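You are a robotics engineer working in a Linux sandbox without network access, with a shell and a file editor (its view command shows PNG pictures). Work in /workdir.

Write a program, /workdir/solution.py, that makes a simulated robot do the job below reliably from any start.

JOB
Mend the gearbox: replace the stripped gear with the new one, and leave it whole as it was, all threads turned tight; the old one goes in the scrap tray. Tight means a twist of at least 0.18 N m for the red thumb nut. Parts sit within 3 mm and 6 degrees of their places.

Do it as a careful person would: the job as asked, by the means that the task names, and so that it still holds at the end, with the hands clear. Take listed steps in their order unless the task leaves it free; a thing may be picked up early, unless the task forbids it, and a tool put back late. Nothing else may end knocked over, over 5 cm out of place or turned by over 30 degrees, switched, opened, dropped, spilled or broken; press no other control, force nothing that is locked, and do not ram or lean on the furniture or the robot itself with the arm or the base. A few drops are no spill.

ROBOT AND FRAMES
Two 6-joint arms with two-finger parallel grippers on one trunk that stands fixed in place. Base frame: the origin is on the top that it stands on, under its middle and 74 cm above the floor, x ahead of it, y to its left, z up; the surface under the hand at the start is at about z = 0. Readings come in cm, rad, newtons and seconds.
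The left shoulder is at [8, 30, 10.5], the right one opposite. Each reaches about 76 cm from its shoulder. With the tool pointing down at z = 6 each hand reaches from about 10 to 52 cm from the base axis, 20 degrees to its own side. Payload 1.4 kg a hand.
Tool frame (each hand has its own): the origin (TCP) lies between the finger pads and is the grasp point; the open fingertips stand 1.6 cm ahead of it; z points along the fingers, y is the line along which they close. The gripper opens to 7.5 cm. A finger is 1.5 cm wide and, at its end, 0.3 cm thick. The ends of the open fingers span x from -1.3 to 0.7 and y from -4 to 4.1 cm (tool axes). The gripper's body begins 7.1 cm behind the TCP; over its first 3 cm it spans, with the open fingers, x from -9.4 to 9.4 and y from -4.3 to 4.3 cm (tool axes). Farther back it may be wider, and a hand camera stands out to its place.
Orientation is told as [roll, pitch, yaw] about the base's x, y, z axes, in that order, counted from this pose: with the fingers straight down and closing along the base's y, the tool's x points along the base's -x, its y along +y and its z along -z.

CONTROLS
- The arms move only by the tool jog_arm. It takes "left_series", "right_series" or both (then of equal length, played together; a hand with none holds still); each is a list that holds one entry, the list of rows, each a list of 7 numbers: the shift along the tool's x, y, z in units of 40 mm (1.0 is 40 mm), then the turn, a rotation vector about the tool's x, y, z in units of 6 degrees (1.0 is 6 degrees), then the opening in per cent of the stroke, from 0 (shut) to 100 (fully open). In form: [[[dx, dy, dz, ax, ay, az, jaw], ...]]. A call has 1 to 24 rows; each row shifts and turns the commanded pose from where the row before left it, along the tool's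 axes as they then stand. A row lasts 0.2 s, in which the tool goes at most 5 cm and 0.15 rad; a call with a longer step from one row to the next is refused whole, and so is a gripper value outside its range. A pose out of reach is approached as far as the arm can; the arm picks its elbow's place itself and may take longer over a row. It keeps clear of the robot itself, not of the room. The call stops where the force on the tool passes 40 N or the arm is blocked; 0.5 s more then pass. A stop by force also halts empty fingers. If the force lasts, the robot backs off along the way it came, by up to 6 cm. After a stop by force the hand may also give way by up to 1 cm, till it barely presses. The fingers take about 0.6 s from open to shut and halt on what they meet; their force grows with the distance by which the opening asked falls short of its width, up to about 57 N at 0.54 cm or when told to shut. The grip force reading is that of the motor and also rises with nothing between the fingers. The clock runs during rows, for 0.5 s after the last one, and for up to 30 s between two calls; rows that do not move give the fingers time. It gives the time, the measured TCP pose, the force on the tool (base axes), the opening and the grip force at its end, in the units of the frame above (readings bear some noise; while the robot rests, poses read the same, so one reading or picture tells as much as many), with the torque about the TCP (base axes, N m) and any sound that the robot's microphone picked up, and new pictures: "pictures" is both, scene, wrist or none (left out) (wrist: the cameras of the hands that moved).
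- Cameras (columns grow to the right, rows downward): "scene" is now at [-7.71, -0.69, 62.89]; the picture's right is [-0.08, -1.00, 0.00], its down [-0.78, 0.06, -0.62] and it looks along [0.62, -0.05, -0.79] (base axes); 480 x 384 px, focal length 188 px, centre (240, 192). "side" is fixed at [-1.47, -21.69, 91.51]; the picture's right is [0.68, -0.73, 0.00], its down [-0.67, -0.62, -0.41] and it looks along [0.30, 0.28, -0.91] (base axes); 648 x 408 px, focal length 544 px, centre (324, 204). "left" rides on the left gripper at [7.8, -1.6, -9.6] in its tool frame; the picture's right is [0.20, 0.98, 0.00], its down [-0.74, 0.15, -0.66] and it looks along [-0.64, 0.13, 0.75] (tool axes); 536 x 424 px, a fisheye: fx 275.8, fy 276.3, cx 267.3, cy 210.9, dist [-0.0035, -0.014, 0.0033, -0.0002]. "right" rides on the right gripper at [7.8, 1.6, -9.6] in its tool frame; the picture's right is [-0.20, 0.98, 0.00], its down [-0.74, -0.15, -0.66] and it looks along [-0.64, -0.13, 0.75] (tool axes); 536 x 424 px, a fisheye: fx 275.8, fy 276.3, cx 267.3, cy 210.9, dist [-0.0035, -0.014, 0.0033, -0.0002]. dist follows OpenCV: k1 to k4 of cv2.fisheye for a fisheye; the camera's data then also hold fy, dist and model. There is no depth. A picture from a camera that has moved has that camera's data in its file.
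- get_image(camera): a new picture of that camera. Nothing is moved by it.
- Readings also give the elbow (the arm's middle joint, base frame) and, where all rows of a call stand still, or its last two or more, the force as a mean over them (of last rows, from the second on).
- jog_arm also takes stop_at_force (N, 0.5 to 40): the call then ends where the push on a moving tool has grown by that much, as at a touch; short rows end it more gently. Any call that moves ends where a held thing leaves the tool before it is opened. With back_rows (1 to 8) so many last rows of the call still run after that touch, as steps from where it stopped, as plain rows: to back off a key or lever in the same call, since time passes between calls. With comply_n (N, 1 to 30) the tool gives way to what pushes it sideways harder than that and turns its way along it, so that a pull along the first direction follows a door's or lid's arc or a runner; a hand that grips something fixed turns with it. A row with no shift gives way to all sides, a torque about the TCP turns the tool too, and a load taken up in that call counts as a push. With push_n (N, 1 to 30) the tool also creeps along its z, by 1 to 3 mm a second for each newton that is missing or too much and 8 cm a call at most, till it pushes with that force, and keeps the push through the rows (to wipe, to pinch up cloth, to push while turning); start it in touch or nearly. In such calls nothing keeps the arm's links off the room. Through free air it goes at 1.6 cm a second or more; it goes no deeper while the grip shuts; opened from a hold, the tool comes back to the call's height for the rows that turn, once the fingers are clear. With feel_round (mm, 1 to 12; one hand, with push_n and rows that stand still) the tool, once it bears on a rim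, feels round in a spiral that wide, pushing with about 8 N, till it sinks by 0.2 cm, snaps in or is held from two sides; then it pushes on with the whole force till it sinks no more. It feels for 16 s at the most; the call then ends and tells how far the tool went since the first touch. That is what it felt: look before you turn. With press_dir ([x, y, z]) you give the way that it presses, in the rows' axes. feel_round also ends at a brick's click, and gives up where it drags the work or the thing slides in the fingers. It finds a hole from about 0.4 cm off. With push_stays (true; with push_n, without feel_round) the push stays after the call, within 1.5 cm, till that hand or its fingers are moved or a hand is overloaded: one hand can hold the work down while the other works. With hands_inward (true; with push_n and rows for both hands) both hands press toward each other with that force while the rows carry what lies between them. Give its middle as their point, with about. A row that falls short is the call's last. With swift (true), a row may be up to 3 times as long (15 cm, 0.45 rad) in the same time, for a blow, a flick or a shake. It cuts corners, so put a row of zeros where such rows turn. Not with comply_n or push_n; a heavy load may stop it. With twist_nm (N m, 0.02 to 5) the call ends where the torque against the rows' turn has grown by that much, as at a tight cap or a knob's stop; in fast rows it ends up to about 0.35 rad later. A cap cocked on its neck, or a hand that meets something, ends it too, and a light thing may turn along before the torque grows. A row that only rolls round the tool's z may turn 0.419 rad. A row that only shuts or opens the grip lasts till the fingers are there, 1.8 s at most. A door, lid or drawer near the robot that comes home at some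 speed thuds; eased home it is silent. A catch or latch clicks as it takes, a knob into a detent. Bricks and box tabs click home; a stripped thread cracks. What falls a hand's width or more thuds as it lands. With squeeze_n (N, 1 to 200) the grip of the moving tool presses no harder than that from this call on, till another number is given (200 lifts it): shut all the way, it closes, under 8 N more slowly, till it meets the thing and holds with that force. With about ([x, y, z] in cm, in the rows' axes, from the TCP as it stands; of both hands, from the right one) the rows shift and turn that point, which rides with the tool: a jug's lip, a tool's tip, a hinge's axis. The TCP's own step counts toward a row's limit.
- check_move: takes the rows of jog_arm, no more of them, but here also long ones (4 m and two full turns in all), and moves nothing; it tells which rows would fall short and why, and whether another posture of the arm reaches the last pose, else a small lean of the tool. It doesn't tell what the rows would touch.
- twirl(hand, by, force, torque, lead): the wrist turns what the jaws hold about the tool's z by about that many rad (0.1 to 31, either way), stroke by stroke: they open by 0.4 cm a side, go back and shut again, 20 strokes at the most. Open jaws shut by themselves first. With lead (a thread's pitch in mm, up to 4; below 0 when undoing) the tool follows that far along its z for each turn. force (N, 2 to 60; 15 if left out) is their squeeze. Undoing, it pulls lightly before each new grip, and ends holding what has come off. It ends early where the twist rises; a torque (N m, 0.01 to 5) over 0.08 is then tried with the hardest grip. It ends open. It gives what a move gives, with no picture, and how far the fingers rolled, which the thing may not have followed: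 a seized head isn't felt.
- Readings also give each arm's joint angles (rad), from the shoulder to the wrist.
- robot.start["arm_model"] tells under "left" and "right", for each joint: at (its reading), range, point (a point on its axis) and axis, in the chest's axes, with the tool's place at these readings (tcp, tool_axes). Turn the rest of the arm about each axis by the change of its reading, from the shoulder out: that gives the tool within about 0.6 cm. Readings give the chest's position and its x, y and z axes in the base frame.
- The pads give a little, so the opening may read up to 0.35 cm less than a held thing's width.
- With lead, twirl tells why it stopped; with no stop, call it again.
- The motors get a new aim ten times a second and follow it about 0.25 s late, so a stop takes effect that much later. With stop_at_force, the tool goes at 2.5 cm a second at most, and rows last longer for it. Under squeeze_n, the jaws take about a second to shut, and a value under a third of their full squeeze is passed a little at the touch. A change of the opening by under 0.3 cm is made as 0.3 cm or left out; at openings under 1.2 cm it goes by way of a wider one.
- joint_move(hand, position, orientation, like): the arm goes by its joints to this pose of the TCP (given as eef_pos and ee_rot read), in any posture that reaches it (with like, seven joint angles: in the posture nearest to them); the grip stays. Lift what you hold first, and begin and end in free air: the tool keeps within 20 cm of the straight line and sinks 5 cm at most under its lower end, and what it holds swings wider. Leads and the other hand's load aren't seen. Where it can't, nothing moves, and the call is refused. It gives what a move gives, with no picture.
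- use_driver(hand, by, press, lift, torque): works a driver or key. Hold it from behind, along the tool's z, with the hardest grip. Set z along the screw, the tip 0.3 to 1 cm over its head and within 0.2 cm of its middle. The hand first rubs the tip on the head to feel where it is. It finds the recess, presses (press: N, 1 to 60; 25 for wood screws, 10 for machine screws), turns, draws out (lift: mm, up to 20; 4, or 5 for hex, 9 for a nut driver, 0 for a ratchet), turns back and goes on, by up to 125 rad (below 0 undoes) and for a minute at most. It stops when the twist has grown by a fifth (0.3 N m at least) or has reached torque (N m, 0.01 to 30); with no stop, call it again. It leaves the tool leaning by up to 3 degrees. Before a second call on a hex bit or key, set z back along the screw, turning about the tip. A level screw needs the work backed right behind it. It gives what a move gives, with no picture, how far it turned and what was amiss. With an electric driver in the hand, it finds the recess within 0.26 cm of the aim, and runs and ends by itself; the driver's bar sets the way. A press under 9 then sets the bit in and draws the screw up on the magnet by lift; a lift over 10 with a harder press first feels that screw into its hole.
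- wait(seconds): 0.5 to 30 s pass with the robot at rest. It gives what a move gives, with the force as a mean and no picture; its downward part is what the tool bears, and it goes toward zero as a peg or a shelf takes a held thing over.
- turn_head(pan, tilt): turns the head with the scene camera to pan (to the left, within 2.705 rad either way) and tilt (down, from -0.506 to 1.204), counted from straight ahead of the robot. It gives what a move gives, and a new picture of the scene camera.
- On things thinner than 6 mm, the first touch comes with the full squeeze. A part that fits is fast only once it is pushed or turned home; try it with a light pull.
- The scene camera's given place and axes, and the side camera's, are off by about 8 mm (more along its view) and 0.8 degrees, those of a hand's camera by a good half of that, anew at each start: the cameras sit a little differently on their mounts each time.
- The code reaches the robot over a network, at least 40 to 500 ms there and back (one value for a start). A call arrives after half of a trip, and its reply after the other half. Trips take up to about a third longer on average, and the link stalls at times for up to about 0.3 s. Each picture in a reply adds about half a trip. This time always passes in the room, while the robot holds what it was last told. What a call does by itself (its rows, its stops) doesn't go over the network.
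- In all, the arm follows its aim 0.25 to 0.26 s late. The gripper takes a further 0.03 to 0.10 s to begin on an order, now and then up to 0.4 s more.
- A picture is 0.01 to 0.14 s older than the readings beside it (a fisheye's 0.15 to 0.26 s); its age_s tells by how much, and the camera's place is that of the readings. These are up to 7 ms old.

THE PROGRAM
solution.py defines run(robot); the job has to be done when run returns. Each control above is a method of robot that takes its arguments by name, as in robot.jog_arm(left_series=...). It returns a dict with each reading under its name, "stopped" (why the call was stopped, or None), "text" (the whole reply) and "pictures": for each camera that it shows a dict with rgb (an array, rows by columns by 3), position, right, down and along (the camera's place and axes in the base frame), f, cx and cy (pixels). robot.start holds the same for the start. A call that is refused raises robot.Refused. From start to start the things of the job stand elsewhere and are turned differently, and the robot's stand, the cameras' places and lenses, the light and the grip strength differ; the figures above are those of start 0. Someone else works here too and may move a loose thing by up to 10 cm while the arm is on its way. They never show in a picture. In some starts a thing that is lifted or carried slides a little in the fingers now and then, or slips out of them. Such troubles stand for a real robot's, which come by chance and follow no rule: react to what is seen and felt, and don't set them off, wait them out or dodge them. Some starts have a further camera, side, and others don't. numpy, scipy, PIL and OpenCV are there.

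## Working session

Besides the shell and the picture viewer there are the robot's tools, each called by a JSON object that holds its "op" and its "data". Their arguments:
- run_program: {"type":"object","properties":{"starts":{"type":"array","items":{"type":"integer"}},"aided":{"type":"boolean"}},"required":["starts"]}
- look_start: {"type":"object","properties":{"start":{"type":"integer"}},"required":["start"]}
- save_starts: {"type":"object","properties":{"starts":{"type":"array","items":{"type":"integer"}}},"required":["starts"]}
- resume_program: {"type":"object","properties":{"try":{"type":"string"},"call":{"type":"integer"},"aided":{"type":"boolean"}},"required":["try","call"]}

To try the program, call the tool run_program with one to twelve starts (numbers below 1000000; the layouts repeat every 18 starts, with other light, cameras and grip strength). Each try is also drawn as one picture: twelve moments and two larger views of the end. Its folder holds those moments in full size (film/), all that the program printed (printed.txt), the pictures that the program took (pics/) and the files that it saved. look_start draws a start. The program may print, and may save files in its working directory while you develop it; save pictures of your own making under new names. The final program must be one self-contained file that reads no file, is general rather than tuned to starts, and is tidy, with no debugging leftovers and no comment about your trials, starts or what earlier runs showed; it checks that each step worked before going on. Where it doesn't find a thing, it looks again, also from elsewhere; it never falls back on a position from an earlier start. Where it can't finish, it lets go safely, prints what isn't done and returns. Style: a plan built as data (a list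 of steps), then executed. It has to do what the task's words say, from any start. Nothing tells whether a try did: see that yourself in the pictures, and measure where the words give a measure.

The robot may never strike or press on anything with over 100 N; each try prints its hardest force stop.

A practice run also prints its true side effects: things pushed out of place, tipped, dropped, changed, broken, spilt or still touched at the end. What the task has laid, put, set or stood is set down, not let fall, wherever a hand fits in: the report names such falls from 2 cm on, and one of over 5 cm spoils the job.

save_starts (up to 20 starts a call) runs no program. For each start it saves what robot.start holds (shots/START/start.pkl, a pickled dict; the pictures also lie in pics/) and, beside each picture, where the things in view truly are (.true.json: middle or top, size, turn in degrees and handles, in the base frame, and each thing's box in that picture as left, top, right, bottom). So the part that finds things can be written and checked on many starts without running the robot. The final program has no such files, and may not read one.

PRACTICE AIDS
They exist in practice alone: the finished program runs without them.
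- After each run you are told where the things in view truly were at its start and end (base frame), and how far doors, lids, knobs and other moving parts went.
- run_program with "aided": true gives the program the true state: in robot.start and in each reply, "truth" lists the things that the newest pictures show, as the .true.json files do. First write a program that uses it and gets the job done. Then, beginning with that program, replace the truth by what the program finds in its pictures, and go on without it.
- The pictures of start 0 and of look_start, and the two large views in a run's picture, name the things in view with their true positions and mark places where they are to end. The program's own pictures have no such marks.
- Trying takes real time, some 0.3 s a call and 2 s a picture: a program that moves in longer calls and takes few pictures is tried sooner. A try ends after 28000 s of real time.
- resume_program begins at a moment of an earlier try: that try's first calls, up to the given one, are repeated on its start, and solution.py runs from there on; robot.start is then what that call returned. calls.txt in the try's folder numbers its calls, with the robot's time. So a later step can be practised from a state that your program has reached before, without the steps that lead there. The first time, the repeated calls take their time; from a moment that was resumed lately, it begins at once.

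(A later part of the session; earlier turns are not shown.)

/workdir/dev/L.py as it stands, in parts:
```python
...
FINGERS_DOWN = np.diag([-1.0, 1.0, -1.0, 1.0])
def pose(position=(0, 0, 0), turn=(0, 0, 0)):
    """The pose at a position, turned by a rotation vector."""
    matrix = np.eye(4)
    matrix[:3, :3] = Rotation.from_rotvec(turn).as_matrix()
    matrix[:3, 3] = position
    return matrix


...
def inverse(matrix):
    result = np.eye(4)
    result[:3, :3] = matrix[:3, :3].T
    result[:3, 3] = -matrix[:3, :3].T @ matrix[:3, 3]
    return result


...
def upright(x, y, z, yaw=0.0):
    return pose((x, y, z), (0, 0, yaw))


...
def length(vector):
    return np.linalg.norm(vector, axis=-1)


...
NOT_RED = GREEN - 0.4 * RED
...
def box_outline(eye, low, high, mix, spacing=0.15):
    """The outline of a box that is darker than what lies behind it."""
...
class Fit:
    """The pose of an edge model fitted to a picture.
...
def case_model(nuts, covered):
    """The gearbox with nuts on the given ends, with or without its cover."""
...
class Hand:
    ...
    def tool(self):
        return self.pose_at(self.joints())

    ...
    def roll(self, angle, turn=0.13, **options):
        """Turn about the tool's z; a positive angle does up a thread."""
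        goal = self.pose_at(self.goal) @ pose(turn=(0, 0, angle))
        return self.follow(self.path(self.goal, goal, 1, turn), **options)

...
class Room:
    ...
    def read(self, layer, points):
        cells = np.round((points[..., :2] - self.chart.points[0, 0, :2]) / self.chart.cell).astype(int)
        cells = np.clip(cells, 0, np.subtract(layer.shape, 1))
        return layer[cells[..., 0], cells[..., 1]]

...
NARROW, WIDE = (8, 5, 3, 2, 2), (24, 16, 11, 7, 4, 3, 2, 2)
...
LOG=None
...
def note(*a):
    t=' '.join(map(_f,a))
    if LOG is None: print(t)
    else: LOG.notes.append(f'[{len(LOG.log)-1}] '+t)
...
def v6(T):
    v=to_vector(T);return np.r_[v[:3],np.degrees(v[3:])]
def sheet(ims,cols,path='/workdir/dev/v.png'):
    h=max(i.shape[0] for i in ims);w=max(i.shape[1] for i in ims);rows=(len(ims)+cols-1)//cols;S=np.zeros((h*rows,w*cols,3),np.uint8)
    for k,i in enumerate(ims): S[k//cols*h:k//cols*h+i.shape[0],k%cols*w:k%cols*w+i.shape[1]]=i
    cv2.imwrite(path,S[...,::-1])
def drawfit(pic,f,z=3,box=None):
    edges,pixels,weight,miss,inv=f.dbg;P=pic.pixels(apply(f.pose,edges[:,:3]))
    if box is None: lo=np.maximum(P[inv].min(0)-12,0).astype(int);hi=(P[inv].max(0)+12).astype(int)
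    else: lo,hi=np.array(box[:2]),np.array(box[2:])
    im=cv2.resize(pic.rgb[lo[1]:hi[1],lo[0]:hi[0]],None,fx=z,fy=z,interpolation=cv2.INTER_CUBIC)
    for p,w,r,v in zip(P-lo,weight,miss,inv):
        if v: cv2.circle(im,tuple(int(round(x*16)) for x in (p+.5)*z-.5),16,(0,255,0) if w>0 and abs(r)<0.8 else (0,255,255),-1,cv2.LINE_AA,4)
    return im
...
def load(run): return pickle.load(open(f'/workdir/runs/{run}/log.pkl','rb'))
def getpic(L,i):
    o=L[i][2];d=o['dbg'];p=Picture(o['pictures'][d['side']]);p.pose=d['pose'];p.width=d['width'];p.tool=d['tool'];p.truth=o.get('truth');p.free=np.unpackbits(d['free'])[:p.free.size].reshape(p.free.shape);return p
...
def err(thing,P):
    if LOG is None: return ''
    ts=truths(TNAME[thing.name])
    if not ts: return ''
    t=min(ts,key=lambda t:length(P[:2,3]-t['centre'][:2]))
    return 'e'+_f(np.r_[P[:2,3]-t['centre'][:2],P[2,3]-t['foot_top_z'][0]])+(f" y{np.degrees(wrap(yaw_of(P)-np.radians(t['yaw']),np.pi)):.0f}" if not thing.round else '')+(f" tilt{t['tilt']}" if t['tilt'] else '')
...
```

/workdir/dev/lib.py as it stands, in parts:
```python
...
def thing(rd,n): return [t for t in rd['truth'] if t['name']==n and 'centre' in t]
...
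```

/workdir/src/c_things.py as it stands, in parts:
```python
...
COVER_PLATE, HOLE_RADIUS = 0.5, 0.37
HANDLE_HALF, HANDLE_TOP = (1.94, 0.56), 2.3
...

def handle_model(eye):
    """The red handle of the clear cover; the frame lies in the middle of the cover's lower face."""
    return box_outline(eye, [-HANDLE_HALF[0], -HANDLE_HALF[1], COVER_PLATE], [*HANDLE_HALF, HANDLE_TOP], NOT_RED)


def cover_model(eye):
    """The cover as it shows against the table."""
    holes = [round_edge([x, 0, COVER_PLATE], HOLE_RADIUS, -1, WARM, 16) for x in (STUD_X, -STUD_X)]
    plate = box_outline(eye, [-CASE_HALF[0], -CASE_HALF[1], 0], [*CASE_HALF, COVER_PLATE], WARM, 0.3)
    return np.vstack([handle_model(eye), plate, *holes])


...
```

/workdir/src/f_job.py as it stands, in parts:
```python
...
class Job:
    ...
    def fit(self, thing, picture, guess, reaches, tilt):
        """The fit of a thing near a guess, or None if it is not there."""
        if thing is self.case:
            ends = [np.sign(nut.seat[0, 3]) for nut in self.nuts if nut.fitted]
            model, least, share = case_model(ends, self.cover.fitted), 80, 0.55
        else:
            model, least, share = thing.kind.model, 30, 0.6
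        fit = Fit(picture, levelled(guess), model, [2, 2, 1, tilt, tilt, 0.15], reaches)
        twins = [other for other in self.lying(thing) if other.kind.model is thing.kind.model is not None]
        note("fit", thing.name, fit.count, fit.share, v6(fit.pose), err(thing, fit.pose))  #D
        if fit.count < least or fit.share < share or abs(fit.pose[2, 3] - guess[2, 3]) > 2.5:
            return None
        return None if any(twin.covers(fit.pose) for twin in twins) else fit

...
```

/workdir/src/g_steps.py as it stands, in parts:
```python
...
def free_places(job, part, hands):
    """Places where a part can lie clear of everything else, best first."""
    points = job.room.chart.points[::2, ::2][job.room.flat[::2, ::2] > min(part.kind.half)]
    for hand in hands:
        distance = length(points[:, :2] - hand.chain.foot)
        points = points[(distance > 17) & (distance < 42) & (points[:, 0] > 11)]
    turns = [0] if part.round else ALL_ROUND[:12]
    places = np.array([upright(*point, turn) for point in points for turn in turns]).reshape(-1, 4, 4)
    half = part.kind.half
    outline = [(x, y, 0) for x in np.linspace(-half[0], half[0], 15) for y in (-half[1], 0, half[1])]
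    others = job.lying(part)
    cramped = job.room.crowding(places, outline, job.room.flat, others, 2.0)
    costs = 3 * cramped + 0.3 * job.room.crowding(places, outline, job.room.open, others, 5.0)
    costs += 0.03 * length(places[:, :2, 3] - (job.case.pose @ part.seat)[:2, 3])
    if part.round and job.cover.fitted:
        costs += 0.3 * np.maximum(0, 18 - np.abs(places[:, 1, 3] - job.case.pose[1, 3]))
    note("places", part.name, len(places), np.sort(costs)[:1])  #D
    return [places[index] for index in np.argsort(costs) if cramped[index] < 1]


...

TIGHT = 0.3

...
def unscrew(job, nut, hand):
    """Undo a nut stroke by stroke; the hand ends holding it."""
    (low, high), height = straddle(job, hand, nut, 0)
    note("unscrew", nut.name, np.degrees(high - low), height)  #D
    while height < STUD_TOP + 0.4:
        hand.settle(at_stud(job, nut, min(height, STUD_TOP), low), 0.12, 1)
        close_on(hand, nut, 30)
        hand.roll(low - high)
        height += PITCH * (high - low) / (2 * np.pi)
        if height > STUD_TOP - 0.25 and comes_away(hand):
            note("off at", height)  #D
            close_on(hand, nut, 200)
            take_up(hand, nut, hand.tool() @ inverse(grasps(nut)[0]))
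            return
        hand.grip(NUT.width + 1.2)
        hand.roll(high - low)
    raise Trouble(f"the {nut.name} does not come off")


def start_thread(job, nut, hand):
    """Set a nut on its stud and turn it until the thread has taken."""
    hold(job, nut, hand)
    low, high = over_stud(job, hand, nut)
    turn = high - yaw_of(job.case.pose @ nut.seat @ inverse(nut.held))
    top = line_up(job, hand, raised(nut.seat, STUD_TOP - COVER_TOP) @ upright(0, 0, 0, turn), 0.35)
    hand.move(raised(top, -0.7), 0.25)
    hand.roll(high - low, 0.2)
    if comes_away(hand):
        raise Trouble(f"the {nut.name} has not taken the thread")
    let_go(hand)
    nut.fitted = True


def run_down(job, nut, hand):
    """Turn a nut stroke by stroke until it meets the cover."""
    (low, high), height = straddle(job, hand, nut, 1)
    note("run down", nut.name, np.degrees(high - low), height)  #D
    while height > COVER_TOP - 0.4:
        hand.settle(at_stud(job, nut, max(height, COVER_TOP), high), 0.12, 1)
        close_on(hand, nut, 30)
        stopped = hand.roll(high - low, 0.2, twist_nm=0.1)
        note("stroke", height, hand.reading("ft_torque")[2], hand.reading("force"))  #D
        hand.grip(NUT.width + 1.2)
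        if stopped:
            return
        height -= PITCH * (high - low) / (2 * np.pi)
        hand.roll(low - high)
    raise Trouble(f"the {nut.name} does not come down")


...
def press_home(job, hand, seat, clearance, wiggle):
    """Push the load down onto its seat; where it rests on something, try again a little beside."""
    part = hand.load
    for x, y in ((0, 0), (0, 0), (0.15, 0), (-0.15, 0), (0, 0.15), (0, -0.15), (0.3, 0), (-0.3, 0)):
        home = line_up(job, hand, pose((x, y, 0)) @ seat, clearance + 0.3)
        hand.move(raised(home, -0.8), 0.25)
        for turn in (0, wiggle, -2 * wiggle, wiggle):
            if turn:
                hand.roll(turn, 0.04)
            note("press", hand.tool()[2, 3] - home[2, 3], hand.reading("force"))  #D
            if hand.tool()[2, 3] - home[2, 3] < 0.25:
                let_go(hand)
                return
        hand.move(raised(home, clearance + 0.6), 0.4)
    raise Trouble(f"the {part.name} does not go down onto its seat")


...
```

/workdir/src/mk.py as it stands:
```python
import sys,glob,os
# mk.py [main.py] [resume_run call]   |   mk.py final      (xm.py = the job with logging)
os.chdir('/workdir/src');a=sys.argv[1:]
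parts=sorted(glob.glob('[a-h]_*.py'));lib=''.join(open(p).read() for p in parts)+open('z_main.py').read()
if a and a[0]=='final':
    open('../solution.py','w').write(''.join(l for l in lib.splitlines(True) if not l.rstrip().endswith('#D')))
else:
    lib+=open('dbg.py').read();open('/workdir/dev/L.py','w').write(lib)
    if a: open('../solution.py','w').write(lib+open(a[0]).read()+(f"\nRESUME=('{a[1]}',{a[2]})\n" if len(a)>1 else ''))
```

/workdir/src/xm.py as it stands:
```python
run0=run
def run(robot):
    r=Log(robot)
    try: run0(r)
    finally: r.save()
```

View /workdir/dev/v.png

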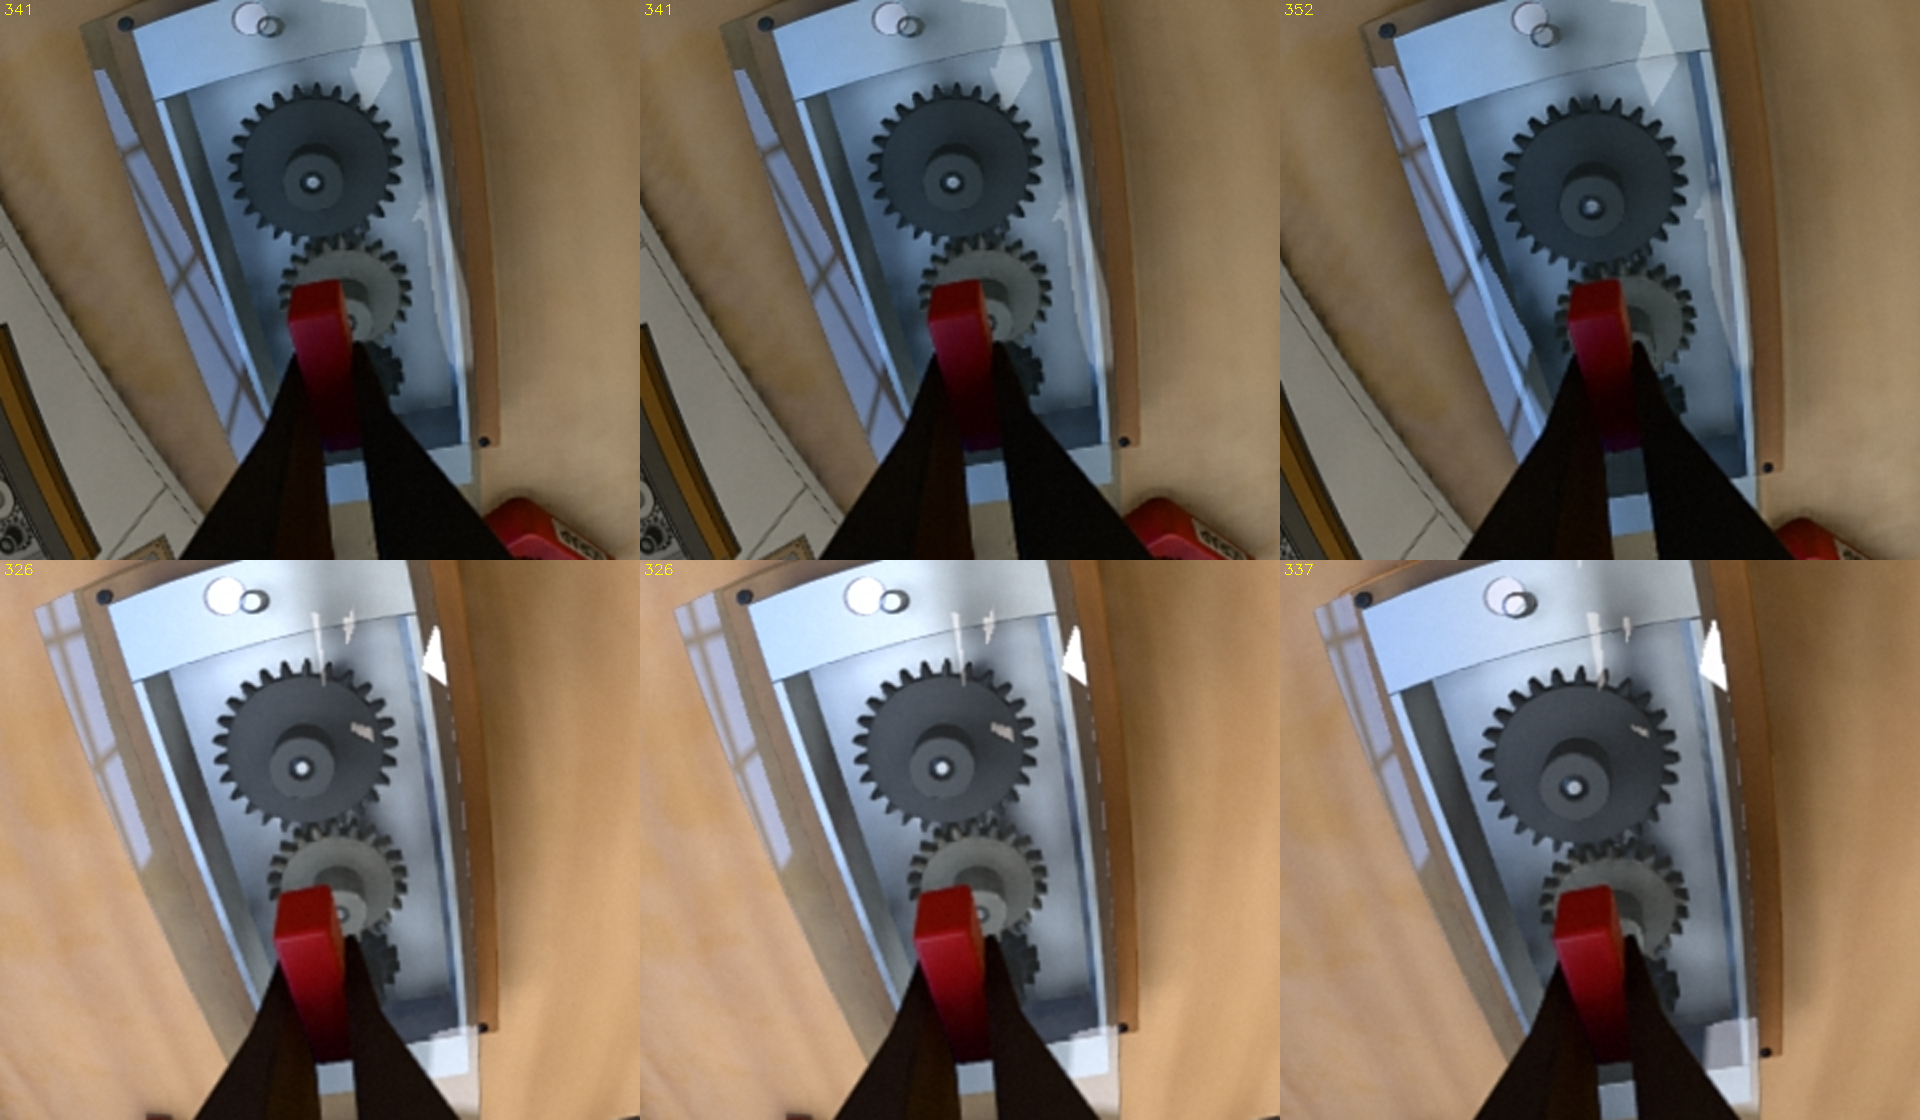

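```bash
cd /workdir/dev; cat > t7.py <<'E'
from L import *
ims=[]
for run,first,idx in (('013_start13',234,(341,352,363)),('013_start1',215,(326,337,348,355,371))):
    L=load(run);p=getpic(L,first);t=[t for t in p.truth if 'cover' in t['name']][0]
    G=upright(*t['centre'][:2],t['foot_top_z'][0],np.radians(t['yaw']));f=Fit(p,G,cover_model,[1,1,1,.05,.05,.05],WIDE);H=inverse(p.tool)@f.pose
    if H[1,1]<0: H=H@upright(0,0,0,np.pi)
    print(run,'held',v6(H@FINGERS_DOWN).round(2),f.count,f.share)
    for i in idx:
        i=min([j for j,l in enumerate(L) if 'dbg' in l[2]],key=lambda j:abs(j-i));p=getpic(L,i)
        for dz,dx,dp in ((0,0,0),(.4,0,0),(0,.4,0),(0,0,.08),(-.3,-.3,-.06)):
            g=p.tool@H@pose((dx,0,dz),(0,dp,0))
            f=Fit(p,g,cover_model,[.5,.05,.5,.01,.15,.01],WIDE)
            print(i,(dx,dz,dp),f.count,round(f.share,2),v6(inverse(p.tool)@f.pose@FINGERS_DOWN).round(2))
            if dz==dx==dp==0: ims.append(drawfit(p,f,1.5,(100,0,420,280)))
sheet(ims,4)
E
python3 t7.py
```

```text
013_start13 held [ 0.15 -0.01  2.5  -0.06  0.39  0.12] 146 0.9459459459459459
341 (0, 0, 0) 140 0.87 [-0.04 -0.    2.81 -0.13 -2.09  0.16]
341 (0, 0.4, 0) 140 0.87 [-0.04 -0.    2.81 -0.14 -2.1   0.16]
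341 (0.4, 0, 0) 140 0.87 [-0.04 -0.    2.81 -0.13 -2.09  0.16]
341 (0, 0, 0.08) 140 0.87 [-0.04 -0.    2.81 -0.13 -2.09  0.17]
341 (-0.3, -0.3, -0.06) 140 0.87 [-0.04 -0.    2.81 -0.13 -2.09  0.16]
352 (0, 0, 0) 129 0.79 [-0.04 -0.02  2.83  0.24 -1.92  0.25]
352 (0, 0.4, 0) 130 0.79 [-0.04 -0.02  2.83  0.24 -1.92  0.24]
352 (0.4, 0, 0) 129 0.79 [-0.04 -0.02  2.84  0.25 -1.93  0.25]
352 (0, 0, 0.08) 130 0.79 [-0.04 -0.02  2.83  0.24 -1.92  0.25]
352 (-0.3, -0.3, -0.06) 130 0.79 [-0.04 -0.02  2.83  0.24 -1.92  0.24]
363 (0, 0, 0) 139 0.87 [-0.03 -0.    2.8  -0.02 -1.85  0.08]
363 (0, 0.4, 0) 139 0.87 [-0.02 -0.    2.79 -0.02 -1.85  0.09]
363 (0.4, 0, 0) 139 0.87 [-0.02 -0.    2.8  -0.02 -1.85  0.09]
363 (0, 0, 0.08) 139 0.87 [-0.02 -0.    2.79 -0.03 -1.83  0.09]
363 (-0.3, -0.3, -0.06) 139 0.87 [-0.02 -0.    2.79 -0.02 -1.85  0.09]
013_start1 held [ 0.05 -0.02  2.36  0.03  0.2   0.03] 163 0.9545454545454546
326 (0, 0, 0) 146 0.86 [ 0.03 -0.    2.14 -0.24  0.31  0.01]
326 (0, 0.4, 0) 146 0.86 [ 0.03 -0.    2.14 -0.24  0.31  0.01]
326 (0.4, 0, 0) 146 0.86 [ 0.03 -0.    2.14 -0.24  0.31  0.01]
326 (0, 0, 0.08) 146 0.86 [ 0.03 -0.    2.14 -0.23  0.32  0.01]
326 (-0.3, -0.3, -0.06) 146 0.86 [ 0.03 -0.    2.14 -0.24  0.31  0.01]
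337 (0, 0, 0) 147 0.84 [ 0.01 -0.    2.15 -0.21  0.24 -0.02]
337 (0, 0.4, 0) 144 0.84 [ 0.01 -0.    2.15 -0.23  0.23 -0.02]
337 (0.4, 0, 0) 145 0.84 [ 0.01 -0.    2.15 -0.22  0.25 -0.02]
337 (0, 0, 0.08) 145 0.84 [ 0.01 -0.    2.15 -0.23  0.25 -0.02]
337 (-0.3, -0.3, -0.06) 145 0.84 [ 0.01 -0.    2.15 -0.23  0.25 -0.02]
348 (0, 0, 0) 145 0.87 [ 0.01 -0.    2.14 -0.23  0.1  -0.08]
348 (0, 0.4, 0) 146 0.88 [ 0.01 -0.    2.14 -0.24  0.1  -0.08]
348 (0.4, 0, 0) 144 0.87 [ 0.01 -0.    2.14 -0.23  0.1  -0.08]
348 (0, 0, 0.08) 146 0.87 [ 0.01 -0.01  2.14 -0.23  0.1  -0.08]
348 (-0.3, -0.3, -0.06) 145 0.87 [ 0.01 -0.    2.14 -0.23  0.1  -0.08]
355 (0, 0, 0) 146 0.84 [ 0.01 -0.    2.14 -0.2   0.1  -0.08]
355 (0, 0.4, 0) 146 0.84 [ 0.01 -0.    2.14 -0.21  0.11 -0.08]
355 (0.4, 0, 0) 147 0.87 [ 0.01 -0.    2.14 -0.2   0.1  -0.08]
355 (0, 0, 0.08) 146 0.84 [ 0.01 -0.    2.14 -0.21  0.11 -0.08]
355 (-0.3, -0.3, -0.06) 147 0.84 [ 0.01 -0.    2.14 -0.2   0.11 -0.08]
371 (0, 0, 0) 147 0.84 [ 0.01 -0.    2.15 -0.3  -0.21 -0.04]
371 (0, 0.4, 0) 146 0.84 [ 0.01 -0.    2.15 -0.27 -0.22 -0.04]
371 (0.4, 0, 0) 146 0.84 [ 0.01 -0.    2.15 -0.27 -0.21 -0.04]
371 (0, 0, 0.08) 146 0.84 [ 0.01 -0.    2.15 -0.27 -0.21 -0.04]
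371 (-0.3, -0.3, -0.06) 147 0.84 [ 0.01 -0.    2.15 -0.29 -0.21 -0.04]
```

View /workdir/dev/v.png

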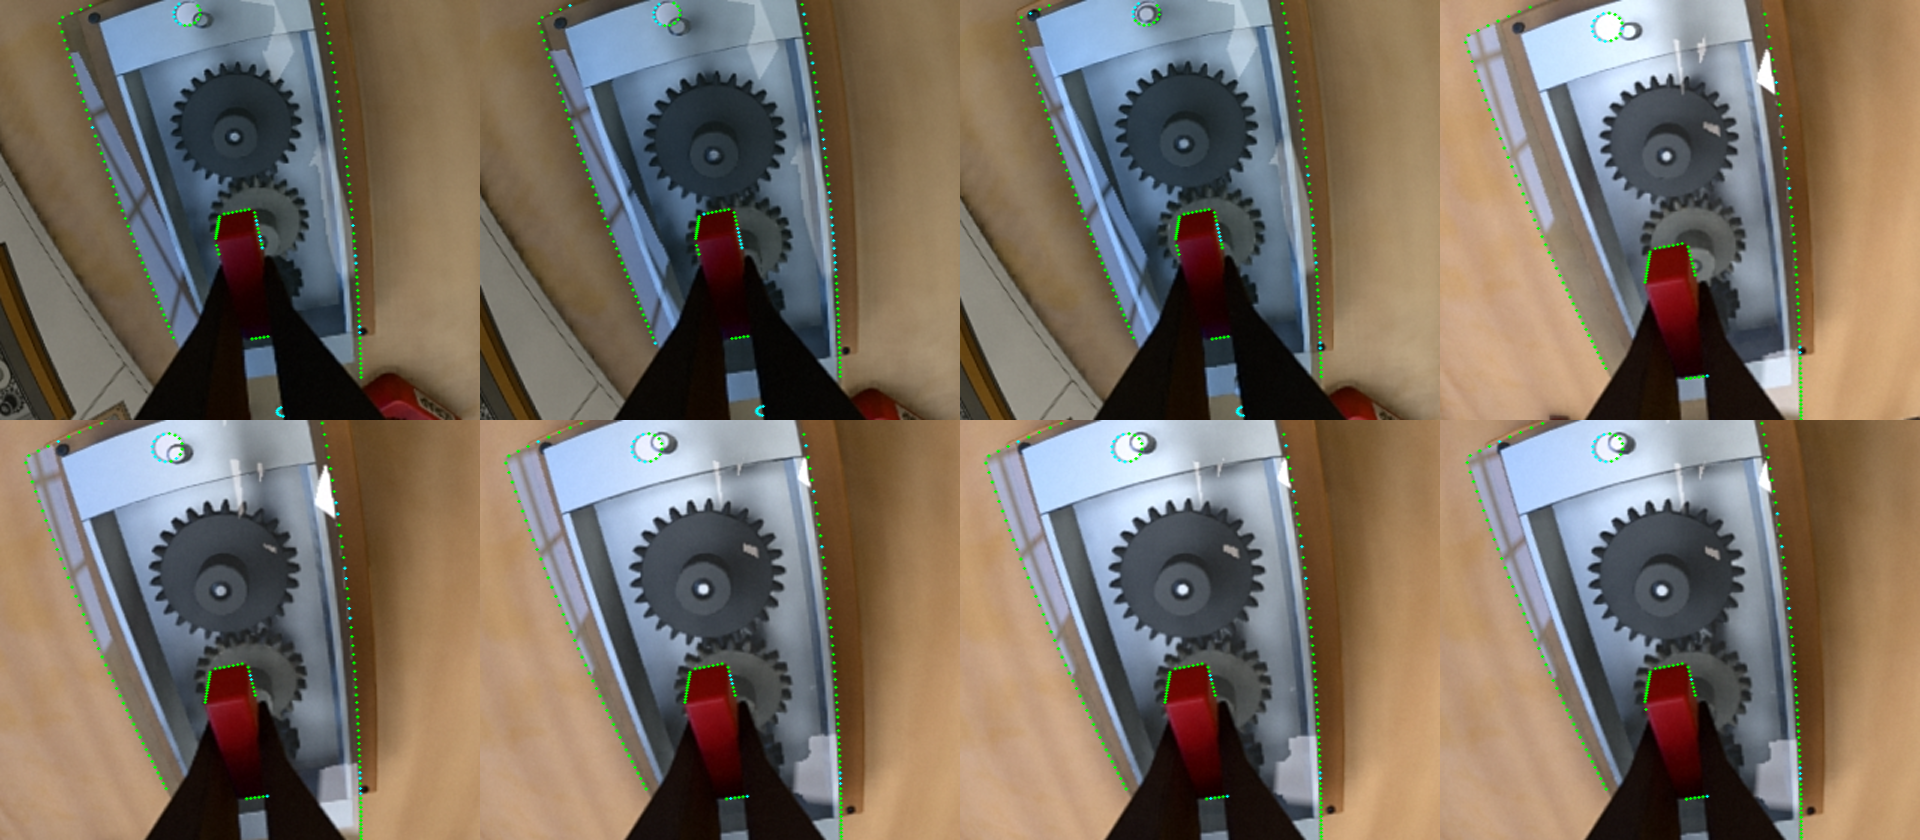

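```bash
cd /workdir/dev; python3 - <<'E'
from L import *
L=load('013_start13')
for t in L[-1][2]['truth']+LOG.truth if LOG else L[-1][2]['truth']: print({k:v for k,v in t.items() if k not in('box',)})
print(L[-1][2]['text'][:1500])
E
ls ../runs/013_start13; cat ../runs/013_start13/printed.txt | tail -20; tail -5 ../runs/013_start13/calls.txt | cut -c1-200
```

```text
{'name': 'gearbox case', 'centre': [34.3, -7.1, 3.2], 'size': [21.6, 11.2, 6.4], 'yaw': -99.0, 'tilt': 0, 'foot_top_z': [0.0, 6.4]}
{'name': 'small gear', 'centre': [35.0, -2.4, 3.9], 'size': [3.2, 3.1, 2.4], 'yaw': -99.0, 'tilt': 0, 'foot_top_z': [2.7, 5.1]}
{'name': 'large gear', 'centre': [33.7, -10.7, 3.9], 'size': [5.6, 5.5, 2.4], 'yaw': -99.0, 'tilt': 0, 'foot_top_z': [2.7, 5.1]}
{'name': 'new gear', 'centre': [34.4, -6.0, 3.9], 'size': [4.8, 4.7, 2.4], 'yaw': -60.0, 'tilt': 0, 'foot_top_z': [2.7, 5.1]}
{'name': 'gearbox cover', 'centre': [34.2, -7.2, 6.3], 'size': [19.2, 7.4, 2.3], 'yaw': -99.0, 'tilt': 0, 'foot_top_z': [5.2, 7.5]}
{'name': 'red thumb nut', 'centre': [35.6, 1.2, 6.4], 'size': [2.6, 2.6, 1.4], 'yaw': -162.0, 'tilt': 0, 'foot_top_z': [5.7, 7.1]}
{'name': 'red thumb nut', 'centre': [32.9, -15.4, 6.4], 'size': [2.6, 2.6, 1.4], 'yaw': -90.0, 'tilt': 0, 'foot_top_z': [5.7, 7.1]}
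{'name': 'stripped gear', 'centre': [31.2, 18.7, 1.6], 'size': [4.8, 4.5, 2.4], 'yaw': -7.0, 'tilt': 0, 'foot_top_z': [0.4, 2.8]}
{'name': 'scrap tray', 'top': [31.1, 18.7, 0.4], 'size': [12.4, 10.4], 'yaw': -59.0}
{'name': 'blue spares tray', 'centre': [29.7, -34.2, 0.5], 'size': [25.0, 20.0, 1.0], 'yaw': -91.0, 'tilt': 0, 'foot_top_z': [0.0, 1.0]}
{'name': 'scrap tray', 'centre': [31.1, 18.7, 1.6], 'size': [13.0, 11.0, 3.2], 'yaw': -59.0, 'tilt': 0, 'foot_top_z': [0.0, 3.2]}
{'name': 'green plug', 'centre': [26.0, 43.2, 0.7], 'size': [1.6, 1.4, 5.2], 'yaw': 180.0, 'tilt': 90, 'foot_top_z': [0.0, 1.4]}
{'name': 'blue plug', 'centre': [20.7, 43.4, 0.7], 'size': [1.6, 1.4, 4.7], 'yaw': -180.0, 'tilt': 90, 'foot_top_z': [0.0, 1.4]}
{'name': 'yellow plug', 'centre': [15.5, 43.2, 0.7], 'size': [1.6, 1.4, 5.1], 'yaw': 180.0, 'tilt': 90, 'foot_top_z': [0.0, 1.4]}
{'name': 'shirt basket', 'centre': [34.0, -63.2, 4.0], 'size': [34.0, 26.0, 8.0], 'yaw': 180.0, 'tilt': 0, 'foot_top_z': [0.0, 8.0]}
{'name': 'teal club t-shirt', 'centre': [33.1, -64.2, 3.9], 'corners': [[22.9, -57.9, 1.1], [29.3, -72.7, 1.4], [44.0, -71.0, 0.8], [35.9, -54.2, 1.0]], 'top_z': 13.2, 'own_corners': [[41.2, -64.7, 0.6], [33.6, -66.5, 0.5], [31.5, -54.4, 0.5], [39.2, -71.5, 0.7]], 'lies_open': 0.17, 'neck': [23.9, -58.9, 0.6]}
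time_s: 1087.2
left_eef_pos: [25.92, 30.15, 13.37]
left_ee_rot: [0.026, -0.011, 0.026]
left_force: [1.2, 0.0, 0.6]
left_ft_torque: [-0.02, -0.01, 0.01]
left_width: 4.02
left_grasp_force: 0.0
left_joint angles: [0.005, -0.119, 0.0, 1.902, 1.349, 1.597, 0.033]
left_elbow: [4.91, 30.0, 36.7]
right_eef_pos: [26.45, -29.92, 13.02]
right_ee_rot: [0.021, -0.014, -0.019]
right_force: [0.4, 0.2, 0.9]
right_ft_torque: [-0.01, 0.02, -0.02]
right_width: 4.02
right_grasp_force: 0.0
right_joint angles: [-0.014, -0.103, 0.0, 1.899, 1.332, 1.55, 0.005]
right_elbow: [5.29, -30.0, 36.79]
left joints allow a turn about the tool's z of: [2.269, -2.094]
chest position: [-0.01, -0.0, 10.5]
chest axes: [[1.0, 0.0, 0.0], [0.0, 1.0, 0.0], [0.0, 0.0, 1.0]]
head pan, tilt: [-0.099, 1.018]
calls.txt
film
film.png
log.pkl
notes.txt
pics
printed.txt
solution.py
undo the left nut - the fingers closed to 0.0 cm on the left nut
screw the left nut on - the left nut is not where it was
The gearbox is mended.
653 1080.2 s jog_arm
654 1081.5 s jog_arm
655 1082.7 s wait
656 1082.9 s get_image
657 1087.2 s jog_arm
```

```bash
cd /workdir/dev; cat > t8.py <<'E'
from L import *
ims=[]
for run in ('013_start13','013_start1','013_start3'):
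    L=load(run);n=0
    for i,l in enumerate(L):
        if 'dbg' not in l[2] or not l[2].get('truth'): continue
        p=getpic(L,i);t=[t for t in p.truth if 'cover' in t['name'] and 'centre' in t]
        if not t or abs(t[0]['foot_top_z'][0]-5.2)>.11 or p.width<2 or i<60: continue
        t=t[0];G=upright(*t['centre'][:2],5.2,np.radians(t['yaw']))
        c=Fit(p,G@pose((0,0,-5.2)),case_model([1,-1],True),[2,2,1,.03,.03,.15],WIDE)
        if c.count<80: continue
        G=c.pose@pose((0,0,5.2))
        out=[]
        for m in (cover_model,handle_model):
            f=Fit(p,G,m,[2,2,1,.03,.03,.15],NARROW);out+=[f.count,round(f.share,2),v6(inverse(G)@f.pose).round(1)]
        print(run,i,*out)
E
python3 t8.py
```

```text
013_start13 125 190 0.45 [ 0.1  0.  -0.1  0.2  1.5  1. ] 88 1.0 [-0.  -0.1  0.2  1.4  0.5  0.2]
013_start13 130 184 0.68 [ 0.1  0.1 -0.1  0.8 -0.7 -0.5] 88 1.0 [ 0.2  0.1 -0.1  1.1 -1.3 -1.2]
013_start13 152 222 0.68 [ 0.1 -0.1  0.   0.4  0.2  0.1] 85 0.92 [ 0.  -0.1  0.1  1.5 -0.2  0. ]
013_start13 157 176 0.62 [ 0.2  0.1 -0.1  2.6 -0.9  0.3] 88 1.0 [ 0.3  0.1 -0.2  0.7 -1.4 -1.3]
013_start13 220 194 0.84 [ 0.  -0.1 -0.  -0.3  0.1 -0.1] 78 0.86 [ 0.1 -0.1  0.1  0.  -0.1 -0.2]
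013_start13 223 179 0.78 [ 0.  -0.1 -0.  -0.1  0.3 -0.2] 74 0.74 [ 0.1 -0.   0.   1.5 -0.2 -0.4]
013_start13 369 165 0.71 [ 0.1 -0.  -0.  -1.3  0.4  0. ] 84 0.92 [ 0.2  0.   0.1  1.2 -0.4 -0.6]
013_start13 386 234 0.81 [ 0.1  0.  -0.   0.3 -0.2 -0.5] 88 1.0 [0.1 0.  0.  1.1 0.4 0. ]
013_start13 396 134 0.62 [ 0.1  0.   0.1  0.2 -0.7  0.6] 44 0.64 [-0.1 -0.1 -0.1 -0.1  0.1 -0.8]
013_start13 407 166 0.67 [ 0.2  0.1  0.2  1.1 -0.9  0.1] 69 0.84 [ 0.1 -0.   0.1 -1.6  0.7 -0.5]
013_start13 418 135 0.6 [ 0.2  0.1  0.2  0.9 -0.7  0. ] 52 0.85 [ 0.1 -0.   0.1 -1.4  0.5 -0.7]
013_start13 430 230 0.78 [ 0.1  0.  -0.   0.2 -0.3 -0.5] 87 0.98 [ 0.1 -0.   0.   1.2  0.1 -0.4]
013_start13 435 201 0.57 [ 0.   0.1 -0.2  0.9 -0.7 -0.3] 85 0.95 [-0.   0.  -0.1  0.4  0.4  0.4]
013_start13 484 231 0.79 [ 0.1  0.  -0.   0.1 -0.2 -0.5] 87 0.98 [ 0.1  0.   0.   1.1  0.2 -0.2]
013_start13 489 206 0.83 [ 0.   0.1 -0.1  0.4  0.2  0. ] 70 0.95 [-0.   0.1 -0.1  0.7 -0.2 -0.2]
013_start13 504 126 0.85 [ 0.   0.1 -0.1 -1.  -0.2 -0.1] 0 0.0 [0. 0. 0. 0. 0. 0.]
013_start13 510 59 0.74 [ 0.1  0.1  0.1  0.1  0.  -0.1] 0 0.0 [0. 0. 0. 0. 0. 0.]
013_start13 518 213 0.71 [ 0.1  0.   0.1  0.1 -0.1 -0.1] 88 1.0 [-0.   0.   0.2 -0.1  0.6  0.7]
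013_start13 521 102 0.4 [ 0.2 -0.  -0.  -0.1  0.2 -0.2] 56 0.97 [-3.2  0.3  0.6  2.3 -0.  -2.9]
013_start13 533 208 0.63 [ 0.1  0.  -0.1  0.3  1.6  1.1] 87 0.97 [ 0.1 -0.   0.1  1.3  0.  -0. ]
013_start13 546 132 0.63 [ 0.  -0.  -0.2 -1.5  0.6  0.1] 56 1.0 [0.1 0.  0.1 0.  0.4 0.1]
013_start13 557 126 0.7 [ 0.1  0.   0.  -0.2 -0.3 -0. ] 50 1.0 [ 0.1  0.   0.1 -0.2  0.6  0.1]
013_start13 570 197 0.65 [ 0.1  0.  -0.   0.3  1.3  0.9] 87 0.98 [ 0.1 -0.1  0.1  1.3  0.   0.1]
013_start13 575 175 0.59 [ 0.1 -0.   0.   0.3  0.3  0. ] 88 1.0 [ 0.3  0.1 -0.2  0.8 -1.3 -1.3]
013_start13 632 100 0.64 [ 0.   0.2  0.2  0.2 -0.2 -0.2] 0 0.0 [0. 0. 0. 0. 0. 0.]
013_start13 637 168 0.6 [ 0.1 -0.  -0.   0.4 -0.4 -0.6] 87 0.98 [ 0.4  0.1 -0.2  1.  -1.7 -1.7]
013_start13 656 205 0.44 [ 0.2  0.1 -0.1  0.5  1.4  1.1] 88 1.0 [ 0.2  0.1 -0.1  1.4 -1.4 -1.4]
013_start1 125 119 0.56 [ 0.2 -0.1 -0.3 -0.  -1.6  1.6] 43 1.0 [ 0.1 -0.1 -0.1 -0.4 -0.   0.2]
013_start1 130 118 0.74 [-0.   0.1 -0.1 -1.7  0.  -0. ] 0 0.0 [0. 0. 0. 0. 0. 0.]
013_start1 191 106 0.62 [ 1.4 -0.5 -0.4  0.9 -2.7  1.8] 39 1.0 [-0.1  0.   0.1  0.  -0.2  0.5]
013_start1 201 203 0.79 [ 0.  -0.1  0.1 -1.8  0.1  0.1] 82 0.84 [ 0.  -0.   0.  -0.9 -0.4  0.4]
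013_start1 204 188 0.72 [ 0.  -0.   0.  -1.5 -0.1  0.3] 82 0.84 [-0.  -0.  -0.  -1.1 -0.4  0.3]
013_start3 111 61 0.77 [ 0.1 -0.1  0.1 -0.5  0.6  0.2] 0 0.0 [0. 0. 0. 0. 0. 0.]
013_start3 122 153 0.53 [ 0.4 -0.2 -0.3 -0.4 -1.4  1.3] 88 1.0 [ 0.1 -0.1 -0.1 -0.6 -0.6  0.2]
013_start3 127 134 0.64 [ 0.1  0.1 -0.3 -0.7 -1.3 -0.1] 16 1.0 [ 0.1 -0.   0.   0.   0.  -0.1]
013_start3 195 185 0.78 [ 0.  -0.1  0.1  0.6 -0.2 -0.3] 74 0.94 [-0.  -0.1  0.  -0.  -0.2 -0.1]
013_start3 198 181 0.58 [-0.  -0.1 -0.   0.1  0.2 -0. ] 84 0.92 [-0.1 -0.1 -0.   0.6  0.1 -0.3]
```

```bash
cd /workdir/src; python3 - <<'E'
import re
def sub(f,a,b,n=1):
    s=open(f).read();assert s.count(a)>=1,(f,a);open(f,'w').write(s.replace(a,b))
sub('g_steps.py','hand.roll(high - low, 0.2)','hand.roll(high - low)')
sub('g_steps.py','hand.roll(high - low, 0.2, twist_nm=0.1)','hand.roll(high - low, twist_nm=0.1)')
sub('g_steps.py','((0, 0), (0, 0), (0.15, 0), (-0.15, 0), (0, 0.15), (0, -0.15), (0.3, 0), (-0.3, 0))','((0, 0), (0, 0), (0.15, 0), (-0.15, 0), (0, 0.15), (0, -0.15))')
sub('g_steps.py','TIGHT = 0.3','TIGHT = 0.28')
sub('g_steps.py','''    if part.round and job.cover.fitted:''','''    costs += sum(0.05 * np.maximum(0, length(places[:, :2, 3] - hand.chain.foot) - 34) for hand in hands)
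    if part.round and job.cover.fitted:''')
sub('c_things.py','''def handle_model(eye):
    """The red handle of the clear cover; the frame lies in the middle of the cover's lower face."""
    return box_outline(eye, [-HANDLE_HALF[0], -HANDLE_HALF[1], COVER_PLATE], [*HANDLE_HALF, HANDLE_TOP], NOT_RED)


def cover_model(eye):
    """The cover as it shows against the table."""
''','''def cover_model(eye):
    """The clear cover with its red handle; its frame lies in the middle of its lower face."""
    handle = box_outline(eye, [-HANDLE_HALF[0], -HANDLE_HALF[1], COVER_PLATE], [*HANDLE_HALF, HANDLE_TOP], NOT_RED)
''')
sub('c_things.py','np.vstack([handle_model(eye), plate, *holes])','np.vstack([handle, plate, *holes])')
sub('f_job.py','model, least, share = thing.kind.model, 30, 0.6','model, least, share = thing.kind.model, 30 if thing.round else 100, 0.45')
sub('f_job.py','''        note("fit", thing.name, fit.count, fit.share, v6(fit.pose), err(thing, fit.pose))  #D''','''        note("fit", thing.name, fit.count, fit.share, v6(fit.pose), err(thing, fit.pose)) if thing is not self.case or fit.share < 0.7 else 0  #D''')
E
cd ..; python3 src/mk.py xm.py
```

```text
(no output)
```

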